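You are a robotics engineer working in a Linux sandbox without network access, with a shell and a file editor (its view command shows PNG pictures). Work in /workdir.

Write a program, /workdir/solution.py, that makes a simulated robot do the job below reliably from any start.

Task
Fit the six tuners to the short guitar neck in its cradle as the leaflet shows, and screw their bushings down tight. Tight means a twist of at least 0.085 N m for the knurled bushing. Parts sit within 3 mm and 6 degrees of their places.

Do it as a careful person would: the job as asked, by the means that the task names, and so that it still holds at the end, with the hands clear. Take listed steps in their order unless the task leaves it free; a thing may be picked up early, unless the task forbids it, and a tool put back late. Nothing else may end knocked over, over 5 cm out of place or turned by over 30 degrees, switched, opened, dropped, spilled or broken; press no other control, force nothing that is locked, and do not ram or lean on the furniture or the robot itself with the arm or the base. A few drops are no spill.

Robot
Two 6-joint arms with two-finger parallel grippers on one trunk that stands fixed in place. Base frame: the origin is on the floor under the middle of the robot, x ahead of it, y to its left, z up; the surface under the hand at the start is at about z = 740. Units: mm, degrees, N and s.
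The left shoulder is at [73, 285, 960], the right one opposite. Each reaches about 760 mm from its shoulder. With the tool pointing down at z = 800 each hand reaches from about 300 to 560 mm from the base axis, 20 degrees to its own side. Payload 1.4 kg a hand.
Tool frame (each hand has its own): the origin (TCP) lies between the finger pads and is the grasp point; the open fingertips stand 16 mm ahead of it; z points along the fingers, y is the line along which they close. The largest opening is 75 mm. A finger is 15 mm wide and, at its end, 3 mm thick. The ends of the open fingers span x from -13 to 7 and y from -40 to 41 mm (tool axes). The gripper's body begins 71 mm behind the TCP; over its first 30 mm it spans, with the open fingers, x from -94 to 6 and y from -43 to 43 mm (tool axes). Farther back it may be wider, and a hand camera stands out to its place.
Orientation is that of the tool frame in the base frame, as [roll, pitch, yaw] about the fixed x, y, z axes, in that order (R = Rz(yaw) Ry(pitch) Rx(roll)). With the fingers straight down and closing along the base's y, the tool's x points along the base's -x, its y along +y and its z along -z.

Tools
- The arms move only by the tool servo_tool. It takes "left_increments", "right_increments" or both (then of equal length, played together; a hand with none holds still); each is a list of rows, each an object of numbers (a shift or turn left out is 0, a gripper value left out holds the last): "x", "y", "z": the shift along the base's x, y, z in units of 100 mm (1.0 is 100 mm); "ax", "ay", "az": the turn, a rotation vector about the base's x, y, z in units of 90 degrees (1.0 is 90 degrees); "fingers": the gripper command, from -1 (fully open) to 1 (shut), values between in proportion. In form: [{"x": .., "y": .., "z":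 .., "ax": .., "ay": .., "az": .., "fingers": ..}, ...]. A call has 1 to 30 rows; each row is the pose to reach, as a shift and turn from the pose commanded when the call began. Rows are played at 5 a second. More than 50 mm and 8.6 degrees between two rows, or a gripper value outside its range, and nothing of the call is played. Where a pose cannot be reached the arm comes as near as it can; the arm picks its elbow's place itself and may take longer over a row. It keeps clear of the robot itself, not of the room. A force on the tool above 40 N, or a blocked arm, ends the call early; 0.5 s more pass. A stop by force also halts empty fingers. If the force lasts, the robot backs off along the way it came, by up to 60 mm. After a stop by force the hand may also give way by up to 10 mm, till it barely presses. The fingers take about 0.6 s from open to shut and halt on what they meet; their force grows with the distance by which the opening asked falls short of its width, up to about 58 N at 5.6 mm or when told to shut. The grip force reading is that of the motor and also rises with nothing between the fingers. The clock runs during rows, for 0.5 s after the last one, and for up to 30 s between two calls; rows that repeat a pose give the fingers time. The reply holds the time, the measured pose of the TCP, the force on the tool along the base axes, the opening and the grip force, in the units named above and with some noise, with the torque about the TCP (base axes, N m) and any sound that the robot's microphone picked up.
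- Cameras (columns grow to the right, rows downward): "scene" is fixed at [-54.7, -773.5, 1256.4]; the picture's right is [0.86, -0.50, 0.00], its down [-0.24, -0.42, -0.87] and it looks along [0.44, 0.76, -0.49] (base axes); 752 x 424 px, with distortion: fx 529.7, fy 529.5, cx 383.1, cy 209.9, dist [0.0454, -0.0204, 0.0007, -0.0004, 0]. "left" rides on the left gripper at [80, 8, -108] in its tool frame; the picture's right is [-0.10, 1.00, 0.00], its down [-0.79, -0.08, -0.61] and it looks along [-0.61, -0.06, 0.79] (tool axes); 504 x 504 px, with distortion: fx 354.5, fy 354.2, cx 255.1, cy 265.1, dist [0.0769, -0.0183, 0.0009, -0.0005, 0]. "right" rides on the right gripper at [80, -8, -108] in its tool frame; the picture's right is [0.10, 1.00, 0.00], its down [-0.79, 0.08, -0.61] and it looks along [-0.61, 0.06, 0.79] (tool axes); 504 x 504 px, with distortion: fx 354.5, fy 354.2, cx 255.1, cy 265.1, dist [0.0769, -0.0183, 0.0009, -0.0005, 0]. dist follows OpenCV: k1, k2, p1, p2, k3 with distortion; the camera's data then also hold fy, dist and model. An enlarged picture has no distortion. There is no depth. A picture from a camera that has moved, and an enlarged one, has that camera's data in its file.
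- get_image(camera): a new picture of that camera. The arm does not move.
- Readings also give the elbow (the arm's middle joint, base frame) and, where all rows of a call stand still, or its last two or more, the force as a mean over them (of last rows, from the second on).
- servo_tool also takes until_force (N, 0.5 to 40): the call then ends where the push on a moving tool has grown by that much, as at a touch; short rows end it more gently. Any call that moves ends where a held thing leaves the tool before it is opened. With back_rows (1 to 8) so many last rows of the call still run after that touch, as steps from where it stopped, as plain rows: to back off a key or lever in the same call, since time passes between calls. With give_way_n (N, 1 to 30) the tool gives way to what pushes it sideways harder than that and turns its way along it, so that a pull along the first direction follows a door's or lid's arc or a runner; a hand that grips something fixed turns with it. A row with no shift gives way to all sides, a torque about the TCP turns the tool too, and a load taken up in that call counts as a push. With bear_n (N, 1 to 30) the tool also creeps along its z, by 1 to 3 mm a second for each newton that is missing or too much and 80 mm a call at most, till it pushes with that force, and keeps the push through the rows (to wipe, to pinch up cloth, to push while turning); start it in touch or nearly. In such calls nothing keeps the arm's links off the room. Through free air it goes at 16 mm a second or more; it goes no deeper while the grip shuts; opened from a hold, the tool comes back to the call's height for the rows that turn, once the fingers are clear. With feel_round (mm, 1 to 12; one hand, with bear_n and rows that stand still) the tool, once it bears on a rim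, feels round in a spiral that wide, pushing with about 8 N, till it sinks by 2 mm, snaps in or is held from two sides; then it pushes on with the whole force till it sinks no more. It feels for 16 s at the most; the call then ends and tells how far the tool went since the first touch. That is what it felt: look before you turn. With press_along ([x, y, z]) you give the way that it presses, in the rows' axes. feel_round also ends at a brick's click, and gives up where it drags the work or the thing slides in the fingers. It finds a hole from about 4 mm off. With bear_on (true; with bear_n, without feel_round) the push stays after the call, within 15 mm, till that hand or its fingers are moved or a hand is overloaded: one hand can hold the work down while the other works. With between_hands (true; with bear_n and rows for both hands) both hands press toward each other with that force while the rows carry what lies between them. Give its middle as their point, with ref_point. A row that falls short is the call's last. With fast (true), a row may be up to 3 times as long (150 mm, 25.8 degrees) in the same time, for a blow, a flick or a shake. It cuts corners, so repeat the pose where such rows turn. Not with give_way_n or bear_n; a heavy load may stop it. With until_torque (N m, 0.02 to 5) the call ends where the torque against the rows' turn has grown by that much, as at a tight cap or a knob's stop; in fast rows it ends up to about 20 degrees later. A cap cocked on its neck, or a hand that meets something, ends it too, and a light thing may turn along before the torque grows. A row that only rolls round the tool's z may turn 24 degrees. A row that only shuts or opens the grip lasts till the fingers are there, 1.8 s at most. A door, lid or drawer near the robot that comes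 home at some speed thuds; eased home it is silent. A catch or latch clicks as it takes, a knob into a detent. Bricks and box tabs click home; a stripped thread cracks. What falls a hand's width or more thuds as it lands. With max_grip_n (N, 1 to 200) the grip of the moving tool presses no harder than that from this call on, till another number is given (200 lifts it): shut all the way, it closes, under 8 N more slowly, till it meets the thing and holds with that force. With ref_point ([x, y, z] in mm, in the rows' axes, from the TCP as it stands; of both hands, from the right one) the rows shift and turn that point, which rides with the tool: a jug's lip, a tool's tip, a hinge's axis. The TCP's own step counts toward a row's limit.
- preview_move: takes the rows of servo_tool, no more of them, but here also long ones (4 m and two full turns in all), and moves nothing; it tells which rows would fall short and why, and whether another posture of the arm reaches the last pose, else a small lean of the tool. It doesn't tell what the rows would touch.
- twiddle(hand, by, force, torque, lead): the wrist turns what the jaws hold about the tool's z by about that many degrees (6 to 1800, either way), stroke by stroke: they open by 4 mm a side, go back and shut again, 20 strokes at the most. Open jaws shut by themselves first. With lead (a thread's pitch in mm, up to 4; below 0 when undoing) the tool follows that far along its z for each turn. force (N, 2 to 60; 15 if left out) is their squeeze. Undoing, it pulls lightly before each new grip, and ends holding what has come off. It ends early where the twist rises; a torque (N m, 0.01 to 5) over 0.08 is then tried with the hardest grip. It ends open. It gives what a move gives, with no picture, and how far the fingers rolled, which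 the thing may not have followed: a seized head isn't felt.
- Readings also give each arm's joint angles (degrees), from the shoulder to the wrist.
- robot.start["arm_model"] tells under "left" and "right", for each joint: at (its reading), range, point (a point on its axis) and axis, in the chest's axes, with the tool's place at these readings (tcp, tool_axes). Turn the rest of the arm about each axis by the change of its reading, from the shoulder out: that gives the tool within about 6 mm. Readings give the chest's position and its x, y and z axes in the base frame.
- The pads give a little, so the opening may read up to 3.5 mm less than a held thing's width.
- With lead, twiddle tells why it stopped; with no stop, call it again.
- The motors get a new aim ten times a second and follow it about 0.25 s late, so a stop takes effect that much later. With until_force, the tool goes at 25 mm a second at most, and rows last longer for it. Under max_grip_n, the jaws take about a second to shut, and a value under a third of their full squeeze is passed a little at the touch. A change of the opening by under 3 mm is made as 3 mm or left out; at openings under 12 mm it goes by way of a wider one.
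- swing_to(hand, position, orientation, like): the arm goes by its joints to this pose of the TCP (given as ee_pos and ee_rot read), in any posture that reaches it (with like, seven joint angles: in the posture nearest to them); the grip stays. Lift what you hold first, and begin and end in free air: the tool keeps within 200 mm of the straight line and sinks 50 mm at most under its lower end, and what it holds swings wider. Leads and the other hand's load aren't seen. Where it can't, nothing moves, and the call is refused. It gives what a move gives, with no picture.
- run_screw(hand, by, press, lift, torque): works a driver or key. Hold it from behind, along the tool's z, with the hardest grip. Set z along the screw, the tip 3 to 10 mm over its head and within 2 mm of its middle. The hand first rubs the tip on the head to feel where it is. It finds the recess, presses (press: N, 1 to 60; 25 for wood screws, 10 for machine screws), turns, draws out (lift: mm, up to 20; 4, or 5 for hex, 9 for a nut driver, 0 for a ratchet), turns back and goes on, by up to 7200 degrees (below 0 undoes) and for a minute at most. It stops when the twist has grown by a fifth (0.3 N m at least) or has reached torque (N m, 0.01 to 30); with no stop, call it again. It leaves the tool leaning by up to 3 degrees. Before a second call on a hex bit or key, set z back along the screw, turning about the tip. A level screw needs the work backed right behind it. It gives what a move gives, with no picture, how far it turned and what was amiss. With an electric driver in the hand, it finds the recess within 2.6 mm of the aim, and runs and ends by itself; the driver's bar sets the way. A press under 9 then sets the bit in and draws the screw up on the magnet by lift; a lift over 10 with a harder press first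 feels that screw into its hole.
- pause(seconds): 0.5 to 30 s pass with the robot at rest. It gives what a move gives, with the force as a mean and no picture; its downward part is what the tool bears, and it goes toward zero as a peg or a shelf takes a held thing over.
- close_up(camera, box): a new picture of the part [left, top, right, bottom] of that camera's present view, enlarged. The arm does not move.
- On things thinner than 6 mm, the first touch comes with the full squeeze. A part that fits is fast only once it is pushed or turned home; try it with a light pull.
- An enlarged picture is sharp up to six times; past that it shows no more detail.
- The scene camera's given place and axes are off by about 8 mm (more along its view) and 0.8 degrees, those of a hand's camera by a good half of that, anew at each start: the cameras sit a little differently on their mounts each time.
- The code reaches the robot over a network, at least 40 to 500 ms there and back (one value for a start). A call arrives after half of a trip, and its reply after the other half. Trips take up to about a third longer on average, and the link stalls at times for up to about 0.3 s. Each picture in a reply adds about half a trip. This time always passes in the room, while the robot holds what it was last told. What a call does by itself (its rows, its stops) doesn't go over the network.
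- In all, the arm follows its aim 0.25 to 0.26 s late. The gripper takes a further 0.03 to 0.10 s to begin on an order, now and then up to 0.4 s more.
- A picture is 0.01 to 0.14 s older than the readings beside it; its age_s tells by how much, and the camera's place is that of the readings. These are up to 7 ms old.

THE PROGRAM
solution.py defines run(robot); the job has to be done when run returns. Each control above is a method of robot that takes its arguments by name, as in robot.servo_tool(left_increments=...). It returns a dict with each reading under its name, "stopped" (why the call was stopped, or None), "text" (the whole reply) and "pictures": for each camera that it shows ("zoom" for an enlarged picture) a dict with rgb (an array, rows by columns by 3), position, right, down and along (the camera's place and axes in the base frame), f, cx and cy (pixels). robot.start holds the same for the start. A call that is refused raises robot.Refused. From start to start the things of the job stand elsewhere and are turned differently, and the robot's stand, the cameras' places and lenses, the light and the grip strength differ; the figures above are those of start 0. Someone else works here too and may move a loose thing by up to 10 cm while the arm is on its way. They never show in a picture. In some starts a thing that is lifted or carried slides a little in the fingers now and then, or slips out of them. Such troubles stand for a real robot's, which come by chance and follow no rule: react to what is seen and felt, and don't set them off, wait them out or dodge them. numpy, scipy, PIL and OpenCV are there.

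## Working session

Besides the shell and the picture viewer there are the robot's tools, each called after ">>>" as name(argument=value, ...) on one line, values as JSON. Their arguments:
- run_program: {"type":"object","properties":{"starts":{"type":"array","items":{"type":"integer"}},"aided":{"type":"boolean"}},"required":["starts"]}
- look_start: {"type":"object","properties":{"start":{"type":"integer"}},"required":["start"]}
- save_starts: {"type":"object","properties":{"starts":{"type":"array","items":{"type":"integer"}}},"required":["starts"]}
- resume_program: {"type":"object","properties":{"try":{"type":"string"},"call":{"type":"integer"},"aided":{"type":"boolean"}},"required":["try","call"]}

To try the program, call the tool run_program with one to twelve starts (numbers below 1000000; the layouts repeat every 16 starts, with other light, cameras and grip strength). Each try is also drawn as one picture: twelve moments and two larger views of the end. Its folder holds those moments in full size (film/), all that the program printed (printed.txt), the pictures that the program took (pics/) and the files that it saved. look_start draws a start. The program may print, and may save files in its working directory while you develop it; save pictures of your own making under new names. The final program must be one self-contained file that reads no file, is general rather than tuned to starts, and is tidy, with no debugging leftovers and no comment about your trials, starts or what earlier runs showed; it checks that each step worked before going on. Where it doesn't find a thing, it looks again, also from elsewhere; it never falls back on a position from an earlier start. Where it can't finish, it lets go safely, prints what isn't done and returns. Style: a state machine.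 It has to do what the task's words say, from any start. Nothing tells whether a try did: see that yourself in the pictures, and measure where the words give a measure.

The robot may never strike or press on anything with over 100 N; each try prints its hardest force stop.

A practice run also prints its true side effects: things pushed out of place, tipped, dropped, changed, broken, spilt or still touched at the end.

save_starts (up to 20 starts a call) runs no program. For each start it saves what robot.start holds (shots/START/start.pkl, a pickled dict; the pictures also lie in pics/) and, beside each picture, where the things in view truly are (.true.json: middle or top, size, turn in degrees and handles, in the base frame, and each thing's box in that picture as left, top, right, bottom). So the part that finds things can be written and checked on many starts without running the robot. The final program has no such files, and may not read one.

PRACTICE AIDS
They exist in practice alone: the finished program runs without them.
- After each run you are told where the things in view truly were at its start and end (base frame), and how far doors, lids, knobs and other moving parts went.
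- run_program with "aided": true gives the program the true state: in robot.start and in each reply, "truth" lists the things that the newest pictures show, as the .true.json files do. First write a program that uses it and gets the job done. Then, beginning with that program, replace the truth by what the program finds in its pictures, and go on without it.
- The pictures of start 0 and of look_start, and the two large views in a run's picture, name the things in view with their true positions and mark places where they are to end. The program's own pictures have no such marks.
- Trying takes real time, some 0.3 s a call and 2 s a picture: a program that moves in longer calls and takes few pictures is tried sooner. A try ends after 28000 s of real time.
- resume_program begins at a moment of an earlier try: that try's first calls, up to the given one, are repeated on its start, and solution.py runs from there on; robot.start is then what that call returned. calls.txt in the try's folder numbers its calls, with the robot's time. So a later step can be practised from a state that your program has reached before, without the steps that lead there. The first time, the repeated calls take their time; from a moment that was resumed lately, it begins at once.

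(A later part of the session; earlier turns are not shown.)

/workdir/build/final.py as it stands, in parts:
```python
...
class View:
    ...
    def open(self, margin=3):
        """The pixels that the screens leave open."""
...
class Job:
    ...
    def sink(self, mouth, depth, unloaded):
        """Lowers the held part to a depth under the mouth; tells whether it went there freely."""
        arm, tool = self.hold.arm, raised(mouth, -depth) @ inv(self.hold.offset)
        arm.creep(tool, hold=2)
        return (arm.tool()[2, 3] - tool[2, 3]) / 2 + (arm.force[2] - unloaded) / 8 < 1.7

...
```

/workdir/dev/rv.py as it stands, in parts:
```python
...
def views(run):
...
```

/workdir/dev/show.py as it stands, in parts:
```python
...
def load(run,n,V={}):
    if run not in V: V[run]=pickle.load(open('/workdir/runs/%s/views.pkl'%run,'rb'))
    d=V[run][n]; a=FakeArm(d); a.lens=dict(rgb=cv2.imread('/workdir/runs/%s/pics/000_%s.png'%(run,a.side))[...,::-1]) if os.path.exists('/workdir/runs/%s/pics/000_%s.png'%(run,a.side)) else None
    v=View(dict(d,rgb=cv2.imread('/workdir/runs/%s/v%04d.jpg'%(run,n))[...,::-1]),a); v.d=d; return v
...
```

>>> run_program(starts=[20,21,22,23,25,26,27,28,29,31,18,30], aided=true)

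```text
start 20: the program ran to its end; ended at 1941 s after 929 calls; force stops 0; side effects: none; picture: runs/054_start20/film.png
truly, at the start (base frame, mm): short guitar neck middle [473.0, 210.0, 753.0], turned -95.0 degrees; sealed tuner middle [298.0, -286.0, 749.0], turned 47.0 degrees; sealed tuner middle [337.0, -210.0, 769.0], turned -180.0 degrees; sealed tuner middle [377.0, -210.0, 769.0], turned -180.0 degrees; sealed tuner middle [348.0, -293.0, 760.0], turned 38.0 degrees; sealed tuner middle [442.0, -146.0, 769.0], turned 128.0 degrees; knurled bushing middle [241.0, 76.0, 746.0], turned 135.0 degrees; knurled bushing middle [603.0, -213.0, 746.0], turned 156.0 degrees; knurled bushing middle [337.0, -149.0, 755.0], turned 90.0 degrees; knurled bushing middle [368.0, -110.0, 746.0], turned 100.0 degrees; knurled bushing middle [368.0, -152.0, 755.0], turned -157.0 degrees; knurled bushing middle [532.0, -130.0, 746.0], turned 79.0 degrees; neck cradle middle [317.0, 220.0, 765.0], turned -90.0 degrees; tuner board middle [357.0, -185.0, 749.0], turned -90.0 degrees; tuner leaflet middle [706.0, 94.0, 873.0], turned -100.0 degrees
truly, at the end (base frame, mm): short guitar neck middle [318.0, 212.0, 790.0], turned -90.0 degrees; sealed tuner middle [357.0, 36.0, 785.0], turned -94.0 degrees; sealed tuner middle [356.0, -6.0, 785.0], turned -94.0 degrees; sealed tuner middle [357.0, -48.0, 785.0], turned -94.0 degrees; sealed tuner middle [279.0, -46.0, 785.0], turned 87.0 degrees; sealed tuner middle [279.0, -4.0, 785.0], turned 86.0 degrees; sealed tuner middle [279.0, 38.0, 785.0], turned 87.0 degrees; knurled bushing middle [294.0, 37.0, 792.0], turned 122.0 degrees; knurled bushing middle [294.0, -47.0, 792.0], turned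 -85.0 degrees; knurled bushing middle [341.0, -5.0, 792.0], turned 97.0 degrees; knurled bushing middle [342.0, -47.0, 792.0], turned 94.0 degrees; knurled bushing middle [294.0, -5.0, 792.0], turned 167.0 degrees; knurled bushing middle [342.0, 37.0, 792.0], turned 61.0 degrees; tuner board middle [357.0, -185.0, 749.0], turned -90.0 degrees; neck cradle middle [317.0, 220.0, 765.0], turned -90.0 degrees; red plug middle [419.0, -550.0, 746.0], turned 90.0 degrees
truly, parts that move: shipping box right front ear turns from 90 (shut) to 0 (open) degrees: -0 at the start, -0 to -0 on the way, -0 at the end; shipping box right lid wing turns from 90 (shut) to 0 (open) degrees: 0 at the start, 0 to 0 on the way, 0 at the end; shipping box right back ear turns from 90 (shut) to 0 (open) degrees: 0 at the start, 0 to 0 on the way, 0 at the end
[929 t=1940 real=3424 pics=281]

start 21: the program ran to its end; ended at 1693 s after 893 calls; force stops 0; side effects: none; picture: runs/054_start21/film.png
truly, at the start (base frame, mm): short guitar neck middle [569.0, 258.0, 753.0], turned -84.0 degrees; sealed tuner middle [393.0, -269.0, 760.0], turned -50.0 degrees; sealed tuner middle [300.0, 1.0, 760.0], turned 115.0 degrees; sealed tuner middle [437.0, -160.0, 769.0], turned -180.0 degrees; sealed tuner middle [477.0, -160.0, 769.0], turned -180.0 degrees; sealed tuner middle [376.0, -171.0, 769.0], turned -81.0 degrees; sealed tuner middle [602.0, -109.0, 762.0], turned -141.0 degrees; knurled bushing middle [315.0, 229.0, 746.0], turned 96.0 degrees; knurled bushing middle [708.0, -85.0, 746.0], turned 16.0 degrees; knurled bushing middle [465.0, -50.0, 746.0], turned -29.0 degrees; knurled bushing middle [428.0, -106.0, 755.0], turned -134.0 degrees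; knurled bushing middle [504.0, -96.0, 755.0], turned 169.0 degrees; knurled bushing middle [614.0, -162.0, 746.0], turned -65.0 degrees; tuner board middle [457.0, -135.0, 749.0], turned -90.0 degrees; neck cradle middle [417.0, 270.0, 765.0], turned -90.0 degrees; red patch lead middle [539.0, -417.0, 743.0]
truly, at the end (base frame, mm): short guitar neck middle [417.0, 262.0, 790.0], turned -90.0 degrees; sealed tuner middle [456.0, 86.0, 785.0], turned -94.0 degrees; sealed tuner middle [378.0, 4.0, 785.0], turned 86.0 degrees; sealed tuner middle [378.0, 46.0, 785.0], turned 86.0 degrees; sealed tuner middle [456.0, 2.0, 785.0], turned -94.0 degrees; sealed tuner middle [456.0, 44.0, 785.0], turned -94.0 degrees; sealed tuner middle [378.0, 88.0, 785.0], turned 86.0 degrees; knurled bushing middle [393.0, 87.0, 792.0], turned 80.0 degrees; knurled bushing middle [441.0, 87.0, 792.0], turned 122.0 degrees; knurled bushing middle [441.0, 3.0, 792.0], turned -84.0 degrees; knurled bushing middle [393.0, 3.0, 792.0], turned -155.0 degrees; knurled bushing middle [393.0, 45.0, 792.0], turned 148.0 degrees; knurled bushing middle [441.0, 45.0, 792.0], turned -36.0 degrees; tuner board middle [457.0, -135.0, 749.0], turned -90.0 degrees; neck cradle middle [417.0, 270.0, 765.0], turned -90.0 degrees; red plug middle [519.0, -500.0, 746.0], turned 90.0 degrees
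Trouble in LAY_NECK: the neck is no longer where it was
[893 t=1693 real=3209 pics=251]

start 22: the program ran to its end; ended at 1827 s after 1012 calls; force stops 0; side effects: none; picture: runs/054_start22/film.png
truly, at the start (base frame, mm): short guitar neck middle [529.0, 351.0, 753.0], turned -89.0 degrees; sealed tuner middle [380.0, -188.0, 760.0], turned 0.0 degrees; sealed tuner middle [501.0, -220.0, 760.0], turned -54.0 degrees; sealed tuner middle [437.0, -110.0, 769.0], turned 180.0 degrees; sealed tuner middle [477.0, -110.0, 769.0], turned 180.0 degrees; sealed tuner middle [292.0, -34.0, 760.0], turned 164.0 degrees; sealed tuner middle [579.0, -97.0, 769.0], turned -4.0 degrees; knurled bushing middle [314.0, 130.0, 746.0], turned 90.0 degrees; knurled bushing middle [623.0, 30.0, 746.0], turned -147.0 degrees; knurled bushing middle [525.0, 14.0, 746.0], turned 43.0 degrees; knurled bushing middle [477.0, -49.0, 755.0], turned 90.0 degrees; knurled bushing middle [517.0, -49.0, 755.0], turned 90.0 degrees; knurled bushing middle [607.0, -25.0, 746.0], turned -175.0 degrees; neck cradle middle [417.0, 320.0, 765.0], turned -90.0 degrees; red plug middle [519.0, -450.0, 746.0], turned 90.0 degrees; red patch lead middle [539.0, -367.0, 743.0]
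truly, at the end (base frame, mm): short guitar neck middle [418.0, 312.0, 790.0], turned -90.0 degrees; sealed tuner middle [379.0, 54.0, 785.0], turned 86.0 degrees; sealed tuner middle [457.0, 52.0, 785.0], turned -94.0 degrees; sealed tuner middle [379.0, 96.0, 785.0], turned 86.0 degrees; sealed tuner middle [457.0, 94.0, 785.0], turned -94.0 degrees; sealed tuner middle [457.0, 136.0, 785.0], turned -94.0 degrees; sealed tuner middle [379.0, 138.0, 785.0], turned 86.0 degrees; knurled bushing middle [394.0, 137.0, 792.0], turned 70.0 degrees; knurled bushing middle [442.0, 137.0, 792.0], turned -131.0 degrees; knurled bushing middle [442.0, 53.0, 792.0], turned 73.0 degrees; knurled bushing middle [394.0, 53.0, 792.0], turned 85.0 degrees; knurled bushing middle [394.0, 95.0, 792.0], turned 105.0 degrees; knurled bushing middle [442.0, 95.0, 792.0], turned 119.0 degrees; tuner board middle [458.0, -84.0, 749.0], turned -90.0 degrees; neck cradle middle [418.0, 320.0, 765.0], turned -90.0 degrees; tuner leaflet middle [757.0, 203.0, 873.0], turned -90.0 degrees
Trouble in LAY_NECK: the left arm was stopped: stopped in row 6 (left hand): the held thing left the tool; the commanded pose is now the measured one
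Trouble in SET_BUSHING: the bushing has slid in the fingers
[1012 t=1826 real=3405 pics=297]

start 23: the program ran to its end; ended at 1649 s after 905 calls; force stops 0; side effects: none; picture: runs/054_start23/film.png
truly, at the start (base frame, mm): short guitar neck middle [472.0, 176.0, 753.0], turned -92.0 degrees; sealed tuner middle [454.0, -398.0, 760.0], turned -105.0 degrees; sealed tuner middle [227.0, -181.0, 764.0], turned -40.0 degrees; sealed tuner middle [316.0, -268.0, 769.0], turned 39.0 degrees; sealed tuner middle [377.0, -260.0, 769.0], turned 180.0 degrees; sealed tuner middle [395.0, -355.0, 760.0], turned 180.0 degrees; sealed tuner middle [471.0, -258.0, 769.0], turned 93.0 degrees; knurled bushing middle [580.0, -339.0, 746.0], turned -162.0 degrees; knurled bushing middle [337.0, -199.0, 755.0], turned 90.0 degrees; knurled bushing middle [377.0, -199.0, 755.0], turned 90.0 degrees; knurled bushing middle [410.0, -240.0, 755.0], turned -99.0 degrees; knurled bushing middle [506.0, -212.0, 746.0], turned -178.0 degrees; neck cradle middle [317.0, 170.0, 765.0], turned -90.0 degrees; tuner board middle [357.0, -235.0, 749.0], turned -90.0 degrees; red patch lead middle [439.0, -517.0, 743.0]; tuner leaflet middle [687.0, -20.0, 873.0], turned -101.0 degrees
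truly, at the end (base frame, mm): short guitar neck middle [317.0, 162.0, 790.0], turned -90.0 degrees; sealed tuner middle [356.0, -14.0, 785.0], turned -94.0 degrees; sealed tuner middle [278.0, -12.0, 785.0], turned 87.0 degrees; sealed tuner middle [278.0, -96.0, 785.0], turned 86.0 degrees; sealed tuner middle [356.0, -56.0, 785.0], turned -94.0 degrees; sealed tuner middle [356.0, -98.0, 785.0], turned -93.0 degrees; sealed tuner middle [278.0, -54.0, 785.0], turned 86.0 degrees; knurled bushing middle [341.0, -55.0, 792.0], turned -34.0 degrees; knurled bushing middle [293.0, -97.0, 792.0], turned -65.0 degrees; knurled bushing middle [293.0, -13.0, 792.0], turned 52.0 degrees; knurled bushing middle [341.0, -13.0, 792.0], turned 70.0 degrees; knurled bushing middle [341.0, -97.0, 792.0], turned -140.0 degrees; knurled bushing middle [293.0, -55.0, 792.0], turned 171.0 degrees; neck cradle middle [317.0, 170.0, 765.0], turned -90.0 degrees; tuner board middle [357.0, -235.0, 749.0], turned -90.0 degrees; carton middle [447.0, 660.0, 749.0], turned 0.0 degrees
truly, parts that move: shipping box right side turns from 90 (shut) to 0 (open) degrees: 0 at the start, 0 to 0 on the way, 0 at the end
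Trouble in FETCH: the jaws closed on 17 mm instead of 5
Trouble in FETCH: the fingers met something on their way down
Trouble in RECOVER: the right arm was stopped: out of reach
[905 t=1648 real=3137 pics=255]

start 25: the program ran to its end; ended at 1664 s after 898 calls; force stops 0; side effects: none; picture: runs/054_start25/film.png
truly, at the start (base frame, mm): short guitar neck middle [491.0, 256.0, 753.0], turned -93.0 degrees; sealed tuner middle [683.0, -214.0, 760.0], turned -46.0 degrees; sealed tuner middle [359.0, -314.0, 760.0], turned -124.0 degrees; sealed tuner middle [387.0, -210.0, 769.0], turned -180.0 degrees; sealed tuner middle [455.0, -199.0, 769.0], turned -76.0 degrees; sealed tuner middle [243.0, -233.0, 760.0], turned -97.0 degrees; sealed tuner middle [570.0, -194.0, 760.0], turned 55.0 degrees; knurled bushing middle [580.0, -84.0, 746.0], turned 118.0 degrees; knurled bushing middle [569.0, -4.0, 746.0], turned 122.0 degrees; knurled bushing middle [446.0, -137.0, 755.0], turned -135.0 degrees; knurled bushing middle [455.0, -87.0, 746.0], turned -87.0 degrees; knurled bushing middle [423.0, -97.0, 746.0], turned -135.0 degrees; knurled bushing middle [492.0, -138.0, 755.0], turned -21.0 degrees; neck cradle middle [367.0, 220.0, 765.0], turned -90.0 degrees; tuner board middle [407.0, -185.0, 749.0], turned -90.0 degrees; red patch lead middle [489.0, -466.0, 743.0]
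truly, at the end (base frame, mm): short guitar neck middle [367.0, 212.0, 790.0], turned -90.0 degrees; sealed tuner middle [328.0, -4.0, 785.0], turned 86.0 degrees; sealed tuner middle [406.0, 36.0, 785.0], turned -94.0 degrees; sealed tuner middle [406.0, -48.0, 785.0], turned -94.0 degrees; sealed tuner middle [406.0, -6.0, 785.0], turned -94.0 degrees; sealed tuner middle [329.0, -46.0, 785.0], turned 86.0 degrees; sealed tuner middle [328.0, 38.0, 785.0], turned 86.0 degrees; knurled bushing middle [343.0, 37.0, 792.0], turned -91.0 degrees; knurled bushing middle [343.0, -5.0, 792.0], turned 54.0 degrees; knurled bushing middle [391.0, -5.0, 792.0], turned -167.0 degrees; knurled bushing middle [391.0, -47.0, 792.0], turned 155.0 degrees; knurled bushing middle [344.0, -47.0, 792.0], turned -142.0 degrees; knurled bushing middle [391.0, 37.0, 792.0], turned -56.0 degrees; tuner board middle [407.0, -185.0, 749.0], turned -90.0 degrees; neck cradle middle [367.0, 220.0, 765.0], turned -90.0 degrees; red plug middle [469.0, -550.0, 746.0], turned 90.0 degrees
Trouble in SURVEY: the neck is not to be seen
[898 t=1663 real=3301 pics=250]

start 26: the program ran to its end; ended at 2159 s after 934 calls; force stops 0; side effects: none; picture: runs/054_start26/film.png
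truly, at the start (base frame, mm): short guitar neck middle [469.0, 261.0, 753.0], turned -90.0 degrees; sealed tuner middle [284.0, -257.0, 760.0], turned 161.0 degrees; sealed tuner middle [432.0, -309.0, 760.0], turned 85.0 degrees; sealed tuner middle [337.0, -160.0, 769.0], turned -180.0 degrees; sealed tuner middle [377.0, -160.0, 769.0], turned -180.0 degrees; sealed tuner middle [542.0, 31.0, 760.0], turned -166.0 degrees; sealed tuner middle [496.0, -64.0, 760.0], turned 88.0 degrees; knurled bushing middle [226.0, -34.0, 746.0], turned 10.0 degrees; knurled bushing middle [437.0, -203.0, 747.0], turned 73.0 degrees; knurled bushing middle [332.0, -46.0, 747.0], turned -126.0 degrees; knurled bushing middle [399.0, -47.0, 746.0], turned 79.0 degrees; knurled bushing middle [408.0, -128.0, 755.0], turned 175.0 degrees; knurled bushing middle [513.0, -125.0, 746.0], turned 8.0 degrees; tuner board middle [357.0, -135.0, 749.0], turned -90.0 degrees; neck cradle middle [317.0, 270.0, 765.0], turned -90.0 degrees; red patch lead middle [439.0, -416.0, 743.0]
truly, at the end (base frame, mm): short guitar neck middle [317.0, 262.0, 790.0], turned -90.0 degrees; sealed tuner middle [278.0, 46.0, 785.0], turned 86.0 degrees; sealed tuner middle [278.0, 4.0, 785.0], turned 86.0 degrees; sealed tuner middle [278.0, 88.0, 785.0], turned 86.0 degrees; sealed tuner middle [356.0, 2.0, 785.0], turned -94.0 degrees; sealed tuner middle [356.0, 44.0, 785.0], turned -94.0 degrees; sealed tuner middle [356.0, 86.0, 785.0], turned -94.0 degrees; knurled bushing middle [293.0, 3.0, 792.0], turned -5.0 degrees; knurled bushing middle [293.0, 87.0, 792.0], turned 62.0 degrees; knurled bushing middle [293.0, 45.0, 792.0], turned 56.0 degrees; knurled bushing middle [341.0, 45.0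, 792.0], turned 78.0 degrees; knurled bushing middle [341.0, 3.0, 792.0], turned 140.0 degrees; knurled bushing middle [341.0, 87.0, 792.0], turned -9.0 degrees; tuner board middle [357.0, -134.0, 749.0], turned -90.0 degrees; neck cradle middle [317.0, 270.0, 765.0], turned -90.0 degrees; red plug middle [419.0, -500.0, 746.0], turned 90.0 degrees
truly, parts that move: shipping box right back ear turns from 90 (shut) to 0 (open) degrees: 0 at the start, 0 to 0 on the way, 0 at the end
[934 t=2158 real=3500 pics=282]

start 27: the program ran to its end; ended at 1828 s after 925 calls; force stops 0; side effects: none; picture: runs/054_start27/film.png
truly, at the start (base frame, mm): short guitar neck middle [573.0, 121.0, 753.0], turned -90.0 degrees; sealed tuner middle [586.0, -416.0, 760.0], turned -143.0 degrees; sealed tuner middle [307.0, -165.0, 760.0], turned -109.0 degrees; sealed tuner middle [437.0, -310.0, 769.0], turned 180.0 degrees; sealed tuner middle [477.0, -310.0, 769.0], turned 180.0 degrees; sealed tuner middle [431.0, -426.0, 760.0], turned -79.0 degrees; sealed tuner middle [591.0, -323.0, 763.0], turned 165.0 degrees; knurled bushing middle [450.0, -466.0, 746.0], turned 153.0 degrees; knurled bushing middle [315.0, -101.0, 746.0], turned -145.0 degrees; knurled bushing middle [424.0, -218.0, 747.0], turned -58.0 degrees; knurled bushing middle [477.0, -249.0, 755.0], turned 90.0 degrees; knurled bushing middle [517.0, -249.0, 755.0], turned 90.0 degrees; knurled bushing middle [613.0, -221.0, 746.0], turned 170.0 degrees; neck cradle middle [417.0, 120.0, 765.0], turned -90.0 degrees; tuner board middle [457.0, -285.0, 749.0], turned -90.0 degrees
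truly, at the end (base frame, mm): short guitar neck middle [417.0, 112.0, 790.0], turned -90.0 degrees; sealed tuner middle [378.0, -104.0, 785.0], turned 89.0 degrees; sealed tuner middle [456.0, -148.0, 785.0], turned -95.0 degrees; sealed tuner middle [456.0, -106.0, 785.0], turned -94.0 degrees; sealed tuner middle [378.0, -146.0, 785.0], turned 88.0 degrees; sealed tuner middle [456.0, -64.0, 785.0], turned -94.0 degrees; sealed tuner middle [378.0, -62.0, 785.0], turned 86.0 degrees; knurled bushing middle [441.0, -147.0, 792.0], turned 100.0 degrees; knurled bushing middle [393.0, -147.0, 792.0], turned 166.0 degrees; knurled bushing middle [441.0, -63.0, 792.0], turned -123.0 degrees; knurled bushing middle [393.0, -63.0, 792.0], turned 117.0 degrees; knurled bushing middle [441.0, -105.0, 792.0], turned 83.0 degrees; knurled bushing middle [393.0, -105.0, 792.0], turned 151.0 degrees; neck cradle middle [417.0, 120.0, 765.0], turned -90.0 degrees; tuner board middle [457.0, -285.0, 749.0], turned -90.0 degrees; carton middle [417.0, 610.0, 750.0], turned 0.0 degrees
truly, parts that move: shipping box right front ear turns from 90 (shut) to 0 (open) degrees: -0 at the start, -0 to -0 on the way, -0 at the end
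[925 t=1828 real=3330 pics=270]

start 28: the program ran to its end; ended at 1481 s after 830 calls; force stops 0; side effects: none; picture: runs/054_start28/film.png
truly, at the start (base frame, mm): short guitar neck middle [468.0, 258.0, 753.0], turned -91.0 degrees; sealed tuner middle [191.0, 66.0, 760.0], turned -4.0 degrees; sealed tuner middle [258.0, -263.0, 760.0], turned -10.0 degrees; sealed tuner middle [323.0, -185.0, 769.0], turned -156.0 degrees; sealed tuner middle [377.0, -160.0, 769.0], turned 180.0 degrees; sealed tuner middle [529.0, -237.0, 760.0], turned 111.0 degrees; sealed tuner middle [513.0, -88.0, 760.0], turned 36.0 degrees; knurled bushing middle [236.0, 200.0, 746.0], turned -53.0 degrees; knurled bushing middle [357.0, -52.0, 746.0], turned -89.0 degrees; knurled bushing middle [399.0, -34.0, 746.0], turned 159.0 degrees; knurled bushing middle [370.0, -107.0, 755.0], turned 136.0 degrees; knurled bushing middle [457.0, -99.0, 755.0], turned 90.0 degrees; tuner board middle [357.0, -135.0, 749.0], turned -90.0 degrees; neck cradle middle [317.0, 270.0, 765.0], turned -90.0 degrees; red patch lead middle [439.0, -417.0, 743.0]; tuner leaflet middle [705.0, 149.0, 873.0], turned -103.0 degrees
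truly, at the end (base frame, mm): short guitar neck middle [317.0, 262.0, 790.0], turned -90.0 degrees; sealed tuner middle [356.0, 86.0, 785.0], turned -94.0 degrees; sealed tuner middle [278.0, 3.0, 785.0], turned 88.0 degrees; sealed tuner middle [356.0, 44.0, 785.0], turned -94.0 degrees; sealed tuner middle [357.0, 2.0, 785.0], turned -94.0 degrees; sealed tuner middle [279.0, 88.0, 785.0], turned 86.0 degrees; sealed tuner middle [279.0, 46.0, 785.0], turned 86.0 degrees; knurled bushing middle [294.0, 45.0, 792.0], turned -94.0 degrees; knurled bushing middle [294.0, 87.0, 792.0], turned -121.0 degrees; knurled bushing middle [341.0, 45.0, 792.0], turned -63.0 degrees; knurled bushing middle [342.0, 3.0, 792.0], turned 30.0 degrees; knurled bushing middle [293.0, 3.0, 792.0], turned 59.0 degrees; knurled bushing middle [341.0, 87.0, 792.0], turned 52.0 degrees; tuner board middle [357.0, -135.0, 749.0], turned -90.0 degrees; neck cradle middle [317.0, 270.0, 765.0], turned -90.0 degrees; red plug middle [419.0, -500.0, 746.0], turned 90.0 degrees
[830 t=1481 real=2940 pics=227]

start 29: the program ran to its end; ended at 1010 s after 530 calls; force stops 0; side effects: none; picture: runs/054_start29/film.png
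truly, at the start (base frame, mm): short guitar neck middle [566.0, 180.0, 753.0], turned -97.0 degrees; sealed tuner middle [367.0, -169.0, 769.0], turned 37.0 degrees; sealed tuner middle [708.0, -308.0, 760.0], turned 125.0 degrees; sealed tuner middle [437.0, -260.0, 769.0], turned 180.0 degrees; sealed tuner middle [498.0, -284.0, 769.0], turned 72.0 degrees; sealed tuner middle [328.0, -80.0, 760.0], turned 35.0 degrees; sealed tuner middle [631.0, -204.0, 760.0], turned -63.0 degrees; knurled bushing middle [759.0, -302.0, 746.0], turned -97.0 degrees; knurled bushing middle [293.0, -283.0, 746.0], turned -34.0 degrees; knurled bushing middle [492.0, -236.0, 755.0], turned -32.0 degrees; knurled bushing middle [456.0, -154.0, 746.0], turned -42.0 degrees; knurled bushing middle [517.0, -144.0, 746.0], turned -85.0 degrees; knurled bushing middle [606.0, -253.0, 746.0], turned -61.0 degrees; tuner board middle [457.0, -235.0, 749.0], turned -90.0 degrees; neck cradle middle [417.0, 170.0, 765.0], turned -90.0 degrees; red patch lead middle [539.0, -517.0, 743.0]
truly, at the end (base frame, mm): short guitar neck middle [417.0, 162.0, 790.0], turned -90.0 degrees; sealed tuner middle [378.0, -97.0, 785.0], turned 90.0 degrees; sealed tuner middle [456.0, -13.0, 785.0], turned -90.0 degrees; sealed tuner middle [456.0, -97.0, 785.0], turned -89.0 degrees; sealed tuner middle [378.0, -55.0, 785.0], turned 89.0 degrees; sealed tuner middle [456.0, -55.0, 785.0], turned -89.0 degrees; sealed tuner middle [378.0, -13.0, 785.0], turned 90.0 degrees; knurled bushing middle [759.0, -302.0, 746.0], turned -97.0 degrees; knurled bushing middle [393.0, -55.0, 798.0], turned -78.0 degrees; knurled bushing middle [393.0, -97.0, 798.0], turned -1.0 degrees; knurled bushing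 middle [441.0, -97.0, 798.0], turned -28.0 degrees; knurled bushing middle [441.0, -55.0, 798.0], turned -42.0 degrees; knurled bushing middle [441.0, -13.0, 798.0], turned 14.0 degrees; tuner board middle [457.0, -235.0, 749.0], turned -90.0 degrees; neck cradle middle [417.0, 170.0, 765.0], turned -90.0 degrees; carton middle [417.0, 660.0, 750.0], turned 0.0 degrees
truly, parts that move: shipping box right front ear turns from 90 (shut) to 0 (open) degrees: -0 at the start, -0 to -0 on the way, -0 at the end
Trouble in FETCH: there is no way to take a bushing
Trouble in FETCH: there is no way to take a bushing
Trouble in FETCH: there is no way to take a bushing
Trouble in FETCH: there is no way to take a bushing
Trouble in FETCH: there is no way to take a bushing
Trouble in FETCH: there is no way to take a bushing
Trouble in FETCH: there is no way to take a bushing
Trouble in FETCH: there is no way to take a bushing
Trouble in FETCH: there is no way to take a bushing
[530 t=1009 real=1894 pics=222]

start 31: the program ran to its end; ended at 1590 s after 836 calls; force stops 0; side effects: none; picture: runs/054_start31/film.png
truly, at the start (base frame, mm): short guitar neck middle [482.0, 205.0, 753.0], turned -90.0 degrees; sealed tuner middle [240.0, -220.0, 760.0], turned -91.0 degrees; sealed tuner middle [691.0, -235.0, 760.0], turned 57.0 degrees; sealed tuner middle [387.0, -260.0, 769.0], turned 180.0 degrees; sealed tuner middle [427.0, -260.0, 769.0], turned 180.0 degrees; sealed tuner middle [252.0, -78.0, 760.0], turned 13.0 degrees; sealed tuner middle [507.0, -260.0, 769.0], turned 180.0 degrees; knurled bushing middle [502.0, -316.0, 746.0], turned 136.0 degrees; knurled bushing middle [255.0, -179.0, 746.0], turned -153.0 degrees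; knurled bushing middle [387.0, -199.0, 755.0], turned 90.0 degrees; knurled bushing middle [477.0, -198.0, 755.0], turned -99.0 degrees; knurled bushing middle [449.0, -124.0, 746.0], turned -171.0 degrees; knurled bushing middle [569.0, -166.0, 746.0], turned 155.0 degrees; neck cradle middle [367.0, 170.0, 765.0], turned -90.0 degrees; tuner board middle [407.0, -235.0, 749.0], turned -90.0 degrees; red patch lead middle [489.0, -517.0, 743.0]
truly, at the end (base frame, mm): short guitar neck middle [367.0, 162.0, 790.0], turned -90.0 degrees; sealed tuner middle [329.0, -54.0, 785.0], turned 88.0 degrees; sealed tuner middle [329.0, -96.0, 785.0], turned 87.0 degrees; sealed tuner middle [406.0, -97.0, 785.0], turned -93.0 degrees; sealed tuner middle [406.0, -14.0, 785.0], turned -94.0 degrees; sealed tuner middle [328.0, -12.0, 785.0], turned 86.0 degrees; sealed tuner middle [406.0, -56.0, 785.0], turned -94.0 degrees; knurled bushing middle [391.0, -12.0, 792.0], turned 106.0 degrees; knurled bushing middle [344.0, -97.0, 792.0], turned -124.0 degrees; knurled bushing middle [344.0, -55.0, 792.0], turned 55.0 degrees; knurled bushing middle [391.0, -96.0, 792.0], turned -102.0 degrees; knurled bushing middle [391.0, -55.0, 792.0], turned 174.0 degrees; knurled bushing middle [343.0, -13.0, 792.0], turned -86.0 degrees; tuner board middle [408.0, -235.0, 749.0], turned -90.0 degrees; neck cradle middle [367.0, 170.0, 765.0], turned -90.0 degrees; carton middle [367.0, 660.0, 750.0], turned 0.0 degrees
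truly, parts that move: shipping box right side turns from 90 (shut) to 0 (open) degrees: 0 at the start, 0 to 0 on the way, 0 at the end
[836 t=1590 real=3126 pics=234]

start 18: the program ran to its end; ended at 1996 s after 1017 calls; force stops 0; side effects: none; picture: runs/054_start18/film.png
truly, at the start (base frame, mm): short guitar neck middle [571.0, 246.0, 753.0], turned -90.0 degrees; sealed tuner middle [328.0, 1.0, 760.0], turned -58.0 degrees; sealed tuner middle [499.0, 8.0, 760.0], turned 18.0 degrees; sealed tuner middle [430.0, -172.0, 769.0], turned -51.0 degrees; sealed tuner middle [477.0, -160.0, 769.0], turned 180.0 degrees; sealed tuner middle [434.0, -239.0, 760.0], turned 115.0 degrees; sealed tuner middle [628.0, -176.0, 760.0], turned 150.0 degrees; knurled bushing middle [480.0, -290.0, 746.0], turned 42.0 degrees; knurled bushing middle [531.0, -143.0, 755.0], turned 155.0 degrees; knurled bushing middle [447.0, -100.0, 755.0], turned -135.0 degrees; knurled bushing middle [483.0, -77.0, 755.0], turned -129.0 degrees; knurled bushing middle [526.0, -80.0, 755.0], turned 157.0 degrees; knurled bushing middle [620.0, -97.0, 746.0], turned -178.0 degrees; tuner board middle [457.0, -135.0, 749.0], turned -90.0 degrees; neck cradle middle [417.0, 270.0, 765.0], turned -90.0 degrees; red patch lead middle [539.0, -417.0, 743.0]
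truly, at the end (base frame, mm): short guitar neck middle [415.0, 263.0, 790.0], turned -90.0 degrees; sealed tuner middle [375.0, 89.0, 785.0], turned 85.0 degrees; sealed tuner middle [452.0, 44.0, 785.0], turned -95.0 degrees; sealed tuner middle [452.0, 2.0, 785.0], turned -95.0 degrees; sealed tuner middle [453.0, 86.0, 785.0], turned -95.0 degrees; sealed tuner middle [374.0, 5.0, 785.0], turned 85.0 degrees; sealed tuner middle [374.0, 47.0, 785.0], turned 86.0 degrees; knurled bushing middle [437.0, 4.0, 792.0], turned -9.0 degrees; knurled bushing middle [389.0, 4.0, 792.0], turned 172.0 degrees; knurled bushing middle [390.0, 88.0, 792.0], turned 36.0 degrees; knurled bushing middle [389.0, 46.0, 792.0], turned -136.0 degrees; knurled bushing middle [437.0, 46.0, 792.0], turned -122.0 degrees; knurled bushing middle [438.0, 88.0, 792.0], turned -168.0 degrees; tuner board middle [457.0, -135.0, 749.0], turned -90.0 degrees; neck cradle middle [415.0, 271.0, 765.0], turned -91.0 degrees; tuner leaflet middle [769.0, 153.0, 873.0], turned -99.0 degrees
Trouble in SEAT_TUNER: the cradle or the neck is not where it was
Trouble in LAY_NECK: a place is out of the left arm's reach
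Trouble in SET_BUSHING: the bushing has slid in the fingers
[1017 t=1996 real=3467 pics=298]

start 30: the program ran to its end; ended at 1490 s after 834 calls; force stops 0; side effects: none; picture: runs/054_start30/film.png
truly, at the start (base frame, mm): short guitar neck middle [602.0, 124.0, 753.0], turned -92.0 degrees; sealed tuner middle [291.0, -230.0, 760.0], turned -25.0 degrees; sealed tuner middle [461.0, -450.0, 760.0], turned -71.0 degrees; sealed tuner middle [437.0, -310.0, 769.0], turned 180.0 degrees; sealed tuner middle [477.0, -310.0, 769.0], turned 180.0 degrees; sealed tuner middle [716.0, -376.0, 760.0], turned -59.0 degrees; sealed tuner middle [557.0, -310.0, 769.0], turned 180.0 degrees; knurled bushing middle [527.0, -135.0, 746.0], turned -127.0 degrees; knurled bushing middle [388.0, -396.0, 746.0], turned -159.0 degrees; knurled bushing middle [437.0, -249.0, 755.0], turned 90.0 degrees; knurled bushing middle [466.0, -209.0, 746.0], turned -150.0 degrees; knurled bushing middle [510.0, -197.0, 746.0], turned -87.0 degrees; knurled bushing middle [608.0, -308.0, 746.0], turned -103.0 degrees; neck cradle middle [417.0, 120.0, 765.0], turned -90.0 degrees; red patch lead middle [539.0, -567.0, 743.0]; tuner board middle [457.0, -285.0, 749.0], turned -90.0 degrees
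truly, at the end (base frame, mm): short guitar neck middle [417.0, 112.0, 790.0], turned -90.0 degrees; sealed tuner middle [378.0, -147.0, 785.0], turned 88.0 degrees; sealed tuner middle [456.0, -148.0, 785.0], turned -94.0 degrees; sealed tuner middle [456.0, -106.0, 785.0], turned -94.0 degrees; sealed tuner middle [456.0, -64.0, 785.0], turned -94.0 degrees; sealed tuner middle [378.0, -104.0, 785.0], turned 86.0 degrees; sealed tuner middle [378.0, -62.0, 785.0], turned 86.0 degrees; knurled bushing middle [441.0, -63.0, 792.0], turned -85.0 degrees; knurled bushing middle [441.0, -147.0, 792.0], turned 164.0 degrees; knurled bushing middle [393.0, -63.0, 792.0], turned 105.0 degrees; knurled bushing middle [393.0, -147.0, 792.0], turned -151.0 degrees; knurled bushing middle [441.0, -105.0, 792.0], turned -44.0 degrees; knurled bushing middle [393.0, -105.0, 792.0], turned -15.0 degrees; tuner board middle [457.0, -285.0, 749.0], turned -90.0 degrees; neck cradle middle [417.0, 120.0, 765.0], turned -90.0 degrees; carton middle [417.0, 610.0, 750.0], turned 0.0 degrees
truly, parts that move: shipping box right side turns from 90 (shut) to 0 (open) degrees: 0 at the start, 0 to 0 on the way, 0 at the end; shipping box right front ear turns from 90 (shut) to 0 (open) degrees: -0 at the start, -0 to -0 on the way, -0 at the end
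Trouble in SCREW: a bushing did not come all the way down
[834 t=1490 real=3060 pics=226]
```

```bash
cd /workdir; rm -rf tmp/src_054; cp -r src tmp/src_054; cp build/final.py tmp/final_054.py
for r in runs/054_*; do echo $r $(grep -c "^== FETCH" $r/log.txt) fetches, sinkfail $(grep -c "sink.*False" $r/log.txt), lastchecks: $(grep "check_bushing" $r/log.txt | tail -12 | awk '{print $2 $NF}' | tr '\n' ' '); done; python3 - <<'EOF'
import pickle,glob,numpy as np
for r in sorted(glob.glob('/workdir/runs/054_*')):
    V=pickle.load(open(r+'/views.pkl','rb')); print(r[-7:],{d['side']:d['errors'][12:15].round(1) for d in V[40:]})
EOF
```

```text
runs/054_start18 15 fetches, sinkfail 18, lastchecks: 7t0 1t0 7t0 1t0 7t0 1t0 7t0 1t0 7t0 1t0 7t0 1t0
runs/054_start20 15 fetches, sinkfail 1, lastchecks: 7t0 1t0 7t0 1t0 7t0 1t0 7t0 1t0 7t0 1t0 7t0 1t0
runs/054_start21 15 fetches, sinkfail 4, lastchecks: 7t0 1t0 7t0 1t0 7t0 1t0 7t0 1t0 7t0 1t0 7t0 1t0
runs/054_start22 18 fetches, sinkfail 13, lastchecks: 7t0 1t0 7t0 1t0 7t0 1t0 7t0 1t0 7t0 1t0 7t0 1t0
runs/054_start23 19 fetches, sinkfail 1, lastchecks: 7t0 1t0 7t0 1t0 7t0 1t0 7t0 1t0 7t0 1t0 7t0 1t0
runs/054_start25 14 fetches, sinkfail 5, lastchecks: 7t0 1t0 7t0 1t0 7t0 1t0 7t0 1t0 7t0 1t0 7t0 1t0
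runs/054_start26 16 fetches, sinkfail 1, lastchecks: 7t0 1t0 7t0 1t0 7t0 1t0 7t0 1t0 7t0 1t0 7t0 1t0
runs/054_start27 16 fetches, sinkfail 11, lastchecks: 7t0 1t0 7t0 1t0 7t0 1t0 7t0 1t0 7t0 1t0 7t0 1t0
runs/054_start28 13 fetches, sinkfail 2, lastchecks: 7t0 1t0 7t0 1t0 7t0 1t0 7t0 1t0 7t0 1t0 7t0 1t0
runs/054_start29 22 fetches, sinkfail 1, lastchecks: 7t0 7t0 7t0 7t0 7t0 7t0 7t0 5t0 7t0 5t0 7t0 7t0
runs/054_start30 13 fetches, sinkfail 0, lastchecks: 7t0 1t0 7t0 1t0 7t0 5t0 5t0 7t0 7t0 1t0 5t0 1t0
runs/054_start31 15 fetches, sinkfail 2, lastchecks: 7t0 1t0 7t0 1t0 7t0 1t0 7t0 1t0 7t0 1t0 7t0 1t0
start18 {'right': array([-11.5,  -2.5,  -0.3]), 'left': array([-9.5, -5.4, -3.4])}
start20 {'left': array([-7.6,  2.9, -4.2]), 'right': array([-22.1,   0.5,  -1.3])}
start21 {'right': array([26.3, -4.5, -6.8]), 'left': array([-7.9, -2.1, -2. ])}
start22 {'left': array([ 4.3,  0.9, -6.5]), 'right': array([-4.6,  1. , -0.7])}
start23 {'right': array([-1.4,  2.5, -4.9]), 'left': array([ 9.2,  2.4, -4.7])}
start25 {'right': array([ 5.8,  2.2, -6.2]), 'left': array([14. ,  0.8, -6.3])}
start26 {'left': array([-8.4, -1.1, -4. ]), 'right': array([ 7.9, -0.4, -5.3])}
start27 {'right': array([-0.9, -2.9, -4.3]), 'left': array([ 7. ,  2.1, -5.5])}
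start28 {'left': array([-10.6,   0.1,  -3. ]), 'right': array([10.3, -2.4, -3.9])}
start29 {'right': array([-14.4,   1.8,  -1.7]), 'left': array([ 2.9, -1.5, -1. ])}
start30 {'right': array([-2. ,  1.4, -1. ]), 'left': array([10.5, -1.6, -4. ])}
start31 {'right': array([14.8, -4.9, -6.3]), 'left': array([-2.5, -0.6, -3.4])}
```

```bash
cd /workdir; f(){ grep -v "local\|examine\|^  hold\|^    turn" runs/054_start$1/log.txt | grep -B$2 -A$3 PRINT | cut -c1-210; }; echo 18; f 18 9 9; echo; echo 30;  grep -B14 -A14 PRINT runs/054_start30/log.txt | cut -c1-200
```

```text
18
  stock v131 left parts 12 dropped []
  sight True v132 T0.87 [505.2 197.4 738.5] t0.2 b60 moved [-0.4 -0.2  1.1] | tune[512, 211, 760] y-30 t0
  take cost 0.4 left w 17 [505.7 198.2 759.7] t174.9 b-120 q [ -8.  57.  70.  54.  -3. -71.]
  track TUNER True v133 T0.81 [505.5 198.9 738.1] t0.2 b61 moved [ 0.3  1.5 -0.4 -0.2  0.1  0.2]
  track TUNER True v134 T0.83 [506.  199.2 738. ] t0.3 b61 moved [ 0.4  0.2 -0.2  0.   0.1 -0. ]
  took w16.8 [318 t=627 real=1259 pics=135]
== CARRY [318 t=627 real=1259 pics=135]
  destination [441.9  45.9 768.6] t0.0 b-0 q [-30.  57.  63.  58.  -1. -33.]
== SEAT_TUNER [320 t=631 real=1266 pics=136]
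PRINT Trouble in SEAT_TUNER: the cradle or the neck is not where it was
== RECOVER [323 t=633 real=1270 pics=138]
== CARRY [324 t=637 real=1274 pics=138]
  destination [441.9  45.9 768.6] t0.0 b-0 q [-30.  57.  62.  59.  -1. -33.]
== SEAT_TUNER [326 t=640 real=1280 pics=139]
  sink 4.5 True lag [ 0.1 -0.1  0.5] F [-0.13  0.47  1.74] before 1.7
  track TUNER True v142 C0.52 T0.78 [441.6  45.8 764.3] t0.1 b0 moved [-0.9  0.4 -0.4 -0.   0.1  0.1]
  check_tuner True [-0.9  0.4 -0.4 -0.   0.1  0.1] | tune[456, 45, 785] y-90 t0
== INSPECT [338 t=653 real=1298 pics=143]
  track TUNER True v143 C0.59 T0.92 [395.5  46.1 764.5] t0.2 b180 moved [ 0.1 -0.1 -0.5 -0.1  0.2 -0.2]
--
  track TUNER True v143 C0.59 T0.92 [442.6  46.9 764.2] t0.4 b-0 moved [-0.8  0.6 -0.8  0.   0.3 -0.2]
  check_tuner True [-0.8  0.6 -0.8  0.   0.3 -0.2] | tune[456, 45, 785] y-90 t0
  track TUNER True v143 C0.59 T0.92 [394.8  87.9 764.3] t0.6 b-180 moved [-0.5 -0.3 -0.7 -0.4  0.3 -0.1]
  check_tuner True [-0.5 -0.3 -0.7 -0.4  0.3 -0.1] | tune[378, 87, 785] y91 t0
== LAY_NECK [341 t=657 real=1314 pics=144]
  fretboard True v145 N0.58 [572.7  28.5 751.3] t0.8 b-0 moved [ 0.9 -0.3  0.8  0.  -0.   0.1] | neck[571, 246, 753] y-90 t0
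  take cost 1.8 left w 47 [573.4 255.5 757.4] t179.2 b-90 q [  1.  72.  40.  69.   2. -92.]
  track NECK True v146 N0.77 [572.5  28.5 751.3] t0.8 b-0 moved [-0.2  0.  -0.  -0.  -0.   0. ]
  track NECK True v147 N0.52 [572.6  28.5 751.3] t0.8 b-0 moved [ 0.1 -0.   0.   0.   0.  -0.1]
PRINT Trouble in LAY_NECK: a place is out of the left arm's reach
== RECOVER [355 t=689 real=1394 pics=148]
== SURVEY [364 t=708 real=1429 pics=148]
  large ['[569.1  29.  752.8] t0.0 b-0', '[ 452.1 -131.8  748.1] t0.0 b-0', '[675.3 167.7 739.9] t0.0 b-8']
== INSPECT [374 t=731 real=1478 pics=152]
  track TUNER True v152 C0.43 T0.90 [396.8  47.2 765.6] t1.0 b-179 moved [ 1.   0.4 -0.1 -0.8 -0.6  0.7]
  check_tuner True [ 1.   0.4 -0.1 -0.8 -0.6  0.7] | tune[378, 45, 785] y90 t0
  track TUNER True v152 C0.44 T0.94 [443.5   5.5 765.1] t0.3 b-0 moved [-0.5  0.5 -0.5  0.2  0.1 -0.5]
  check_tuner True [-0.5  0.5 -0.5  0.2  0.1 -0.5] | tune[456, 3, 785] y-90 t0
  track TUNER True v152 C0.44 T0.94 [444.2  88.5 765.2] t0.2 b0 moved [ 0.5 -0.5 -0.4  0.  -0.2  0.1]
--
  sink 3.5 False lag [0.1 1.1 3.5] F [ 1.63 -0.18  4.33] before 0.9
  sink 3.5 True lag [-1.   0.9  2.8] F [-4.9  -4.01  4.09] before 2.4
  sink 7.5 False lag [-1.4  1.8  6. ] F [ 0.51 -3.01  7.43] before 2.4
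  sink 3.5 False lag [-0.5  1.8  4.2] F [-4.25 -2.86  3.33] before 1.3
  sink 3.5 False lag [0.3 0.1 2.6] F [ 0.98 -0.35  2.67] before -0.8
  sink 3.5 False lag [0.3 0.9 3.4] F [-2.99 -2.29  4.59] before 1.8
  sink 3.5 False lag [1.7 1.3 3.2] F [-3.54 -2.01  2.79] before 0.6
  sink 3.5 True lag [1.3 1.6 2.7] F [-0.65 -0.27  3.55] before 1.9
  sink 7.5 False lag [0.5 3.1 5.7] F [ 0.05 -1.24  5.38] before 1.9
PRINT Trouble in SET_BUSHING: the bushing has slid in the fingers
== RECOVER [654 t=1117 real=2057 pics=262]
== CARRY [655 t=1120 real=2059 pics=262]
  destination [441.6  87.6 797.1] t0.0 b-75 q [ 33.  57.  68.  43. -28. 107.]
== SET_BUSHING [657 t=1124 real=2066 pics=263]
  sink 3.5 False lag [-1.2  0.2  2.7] F [-5.28 -3.46  3.22] before 0.4
  sink 3.5 False lag [1.6 1.9 2.8] F [-3.66 -2.94  4.08] before 1.6
  sink 3.5 False lag [-2.7  1.2  2.7] F [-5.21 -4.3   4.73] before 0.5
  sink 3.5 False lag [0.5 1.8 4.1] F [-1.05 -1.09  3.76] before 1.1
  sink 3.5 False lag [-1.7  1.4  3.5] F [-0.26 -1.05  3.95] before 1.6

30
   [687] servo_tool stopped=stopped in row 4 (right hand): the torque grew by the amount asked; the commanded pose is now the measured one | 
    turn False q6 5 lag 0.00 err [0. 0. 0.] F [-1.6  0.5 -0.4] M [-0.06  0.07 -0.07]
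  check_bushing 1 v217  [ 440.7 -146.2  786. ] t0.1 b0 | bush[441, -147, 792] y164 t0
== SCREW [691 t=1192 real=2521 pics=218]
  strokes right 235 lean 0 q3min 84
  check_bushing 7 v218  [ 393.7 -106.4  792. ] t0.2 b0 | bush[393, -105, 798] y0 t0
    turn True q6 110 lag 1.05 err [0.4 2.1 0.8] F [ 0.9  1.4 -0.2] M [ 0.07 -0.07  0.08]
    turn True q6 109 lag 1.50 err [-0.   2.9  0.3] F [ 3.9  1.1 -0.3] M [ 0.04 -0.06  0.06]
    turn True q6 109 lag 1.65 err [-0.   2.1  0.7] F [ 2.5  0.3 -0.1] M [ 0.06 -0.06  0.04]
   [710] servo_tool stopped=stopped in row 8 (right hand): the torque grew by the amount asked; the commanded pose is now the measured one | 
    turn False q6 12 lag 0.00 err [0. 0. 0.] F [-6.4 -1.9  0. ] M [-0.04 -0.06 -0.15]
   [711] servo_tool stopped=stopped in row 5 (right hand): the torque grew by the amount asked; the commanded pose is now the measured one | 
    turn False q6 13 lag 0.00 err [0. 0. 0.] F [ 0.2  0.4 -0.1] M [-0.09 -0.09 -0.06]
  check_bushing 5 v219  [ 393.  -105.7  789.9] t0.0 b0 | bush[393, -105, 796] y-96 t0
PRINT Trouble in SCREW: a bushing did not come all the way down
== RECOVER [715 t=1239 real=2607 pics=220]
== INSPECT [717 t=1242 real=2609 pics=220]
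  track NECK True v220 N0.82 [ 417.9 -105.2  789.4] t0.1 b0 moved [ 1.8 -0.5 -0.6 -0.1 -0.   0. ]
  track NECK True v220 N0.82 [ 417.8 -105.2  789.6] t0.0 b0 moved [-0.1 -0.  -0.1 -0.   0.   0. ]
  check_bushing 5 v220 N0.82 [ 393.5 -105.   789.6] t0.2 b0 | bush[393, -105, 796] y-96 t0
  check_bushing 7 v220 N0.82 [441.5 -63.5 791.6] t0.3 b0 | bush[441, -63, 798] y-67 t0
== SCREW [719 t=1244 real=2613 pics=221]
  strokes right 235 lean 5 q3min 66
  check_bushing 7 v221  [442.9 -64.6 791.6] t0.2 b0 | bush[441, -63, 798] y-67 t0
   [726] servo_tool stopped=stopped in row 10 (right hand): the torque grew by the amount asked; the commanded pose is now the measured one | 
    turn False q6 32 lag 0.00 err [0. 0. 0.] F [-7.6 -2.8 -0.5] M [-0.16  0.   -0.07]
    turn True q6 44 lag 5.07 err [-0.1  0.6 -0.9] F [4.7 3.7 0.5] M [ 0.07 -0.06  0.13]
    turn True q6 108 lag 5.96 err [-1.   1.1 -1.1] F [ 4.5  2.9 -0.9] M [ 0.15 -0.09  0.17]
   [732] servo_tool stopped=stopped in row 10 (right hand): the torque grew by the amount asked; the commanded pose is now the measured one | 
```

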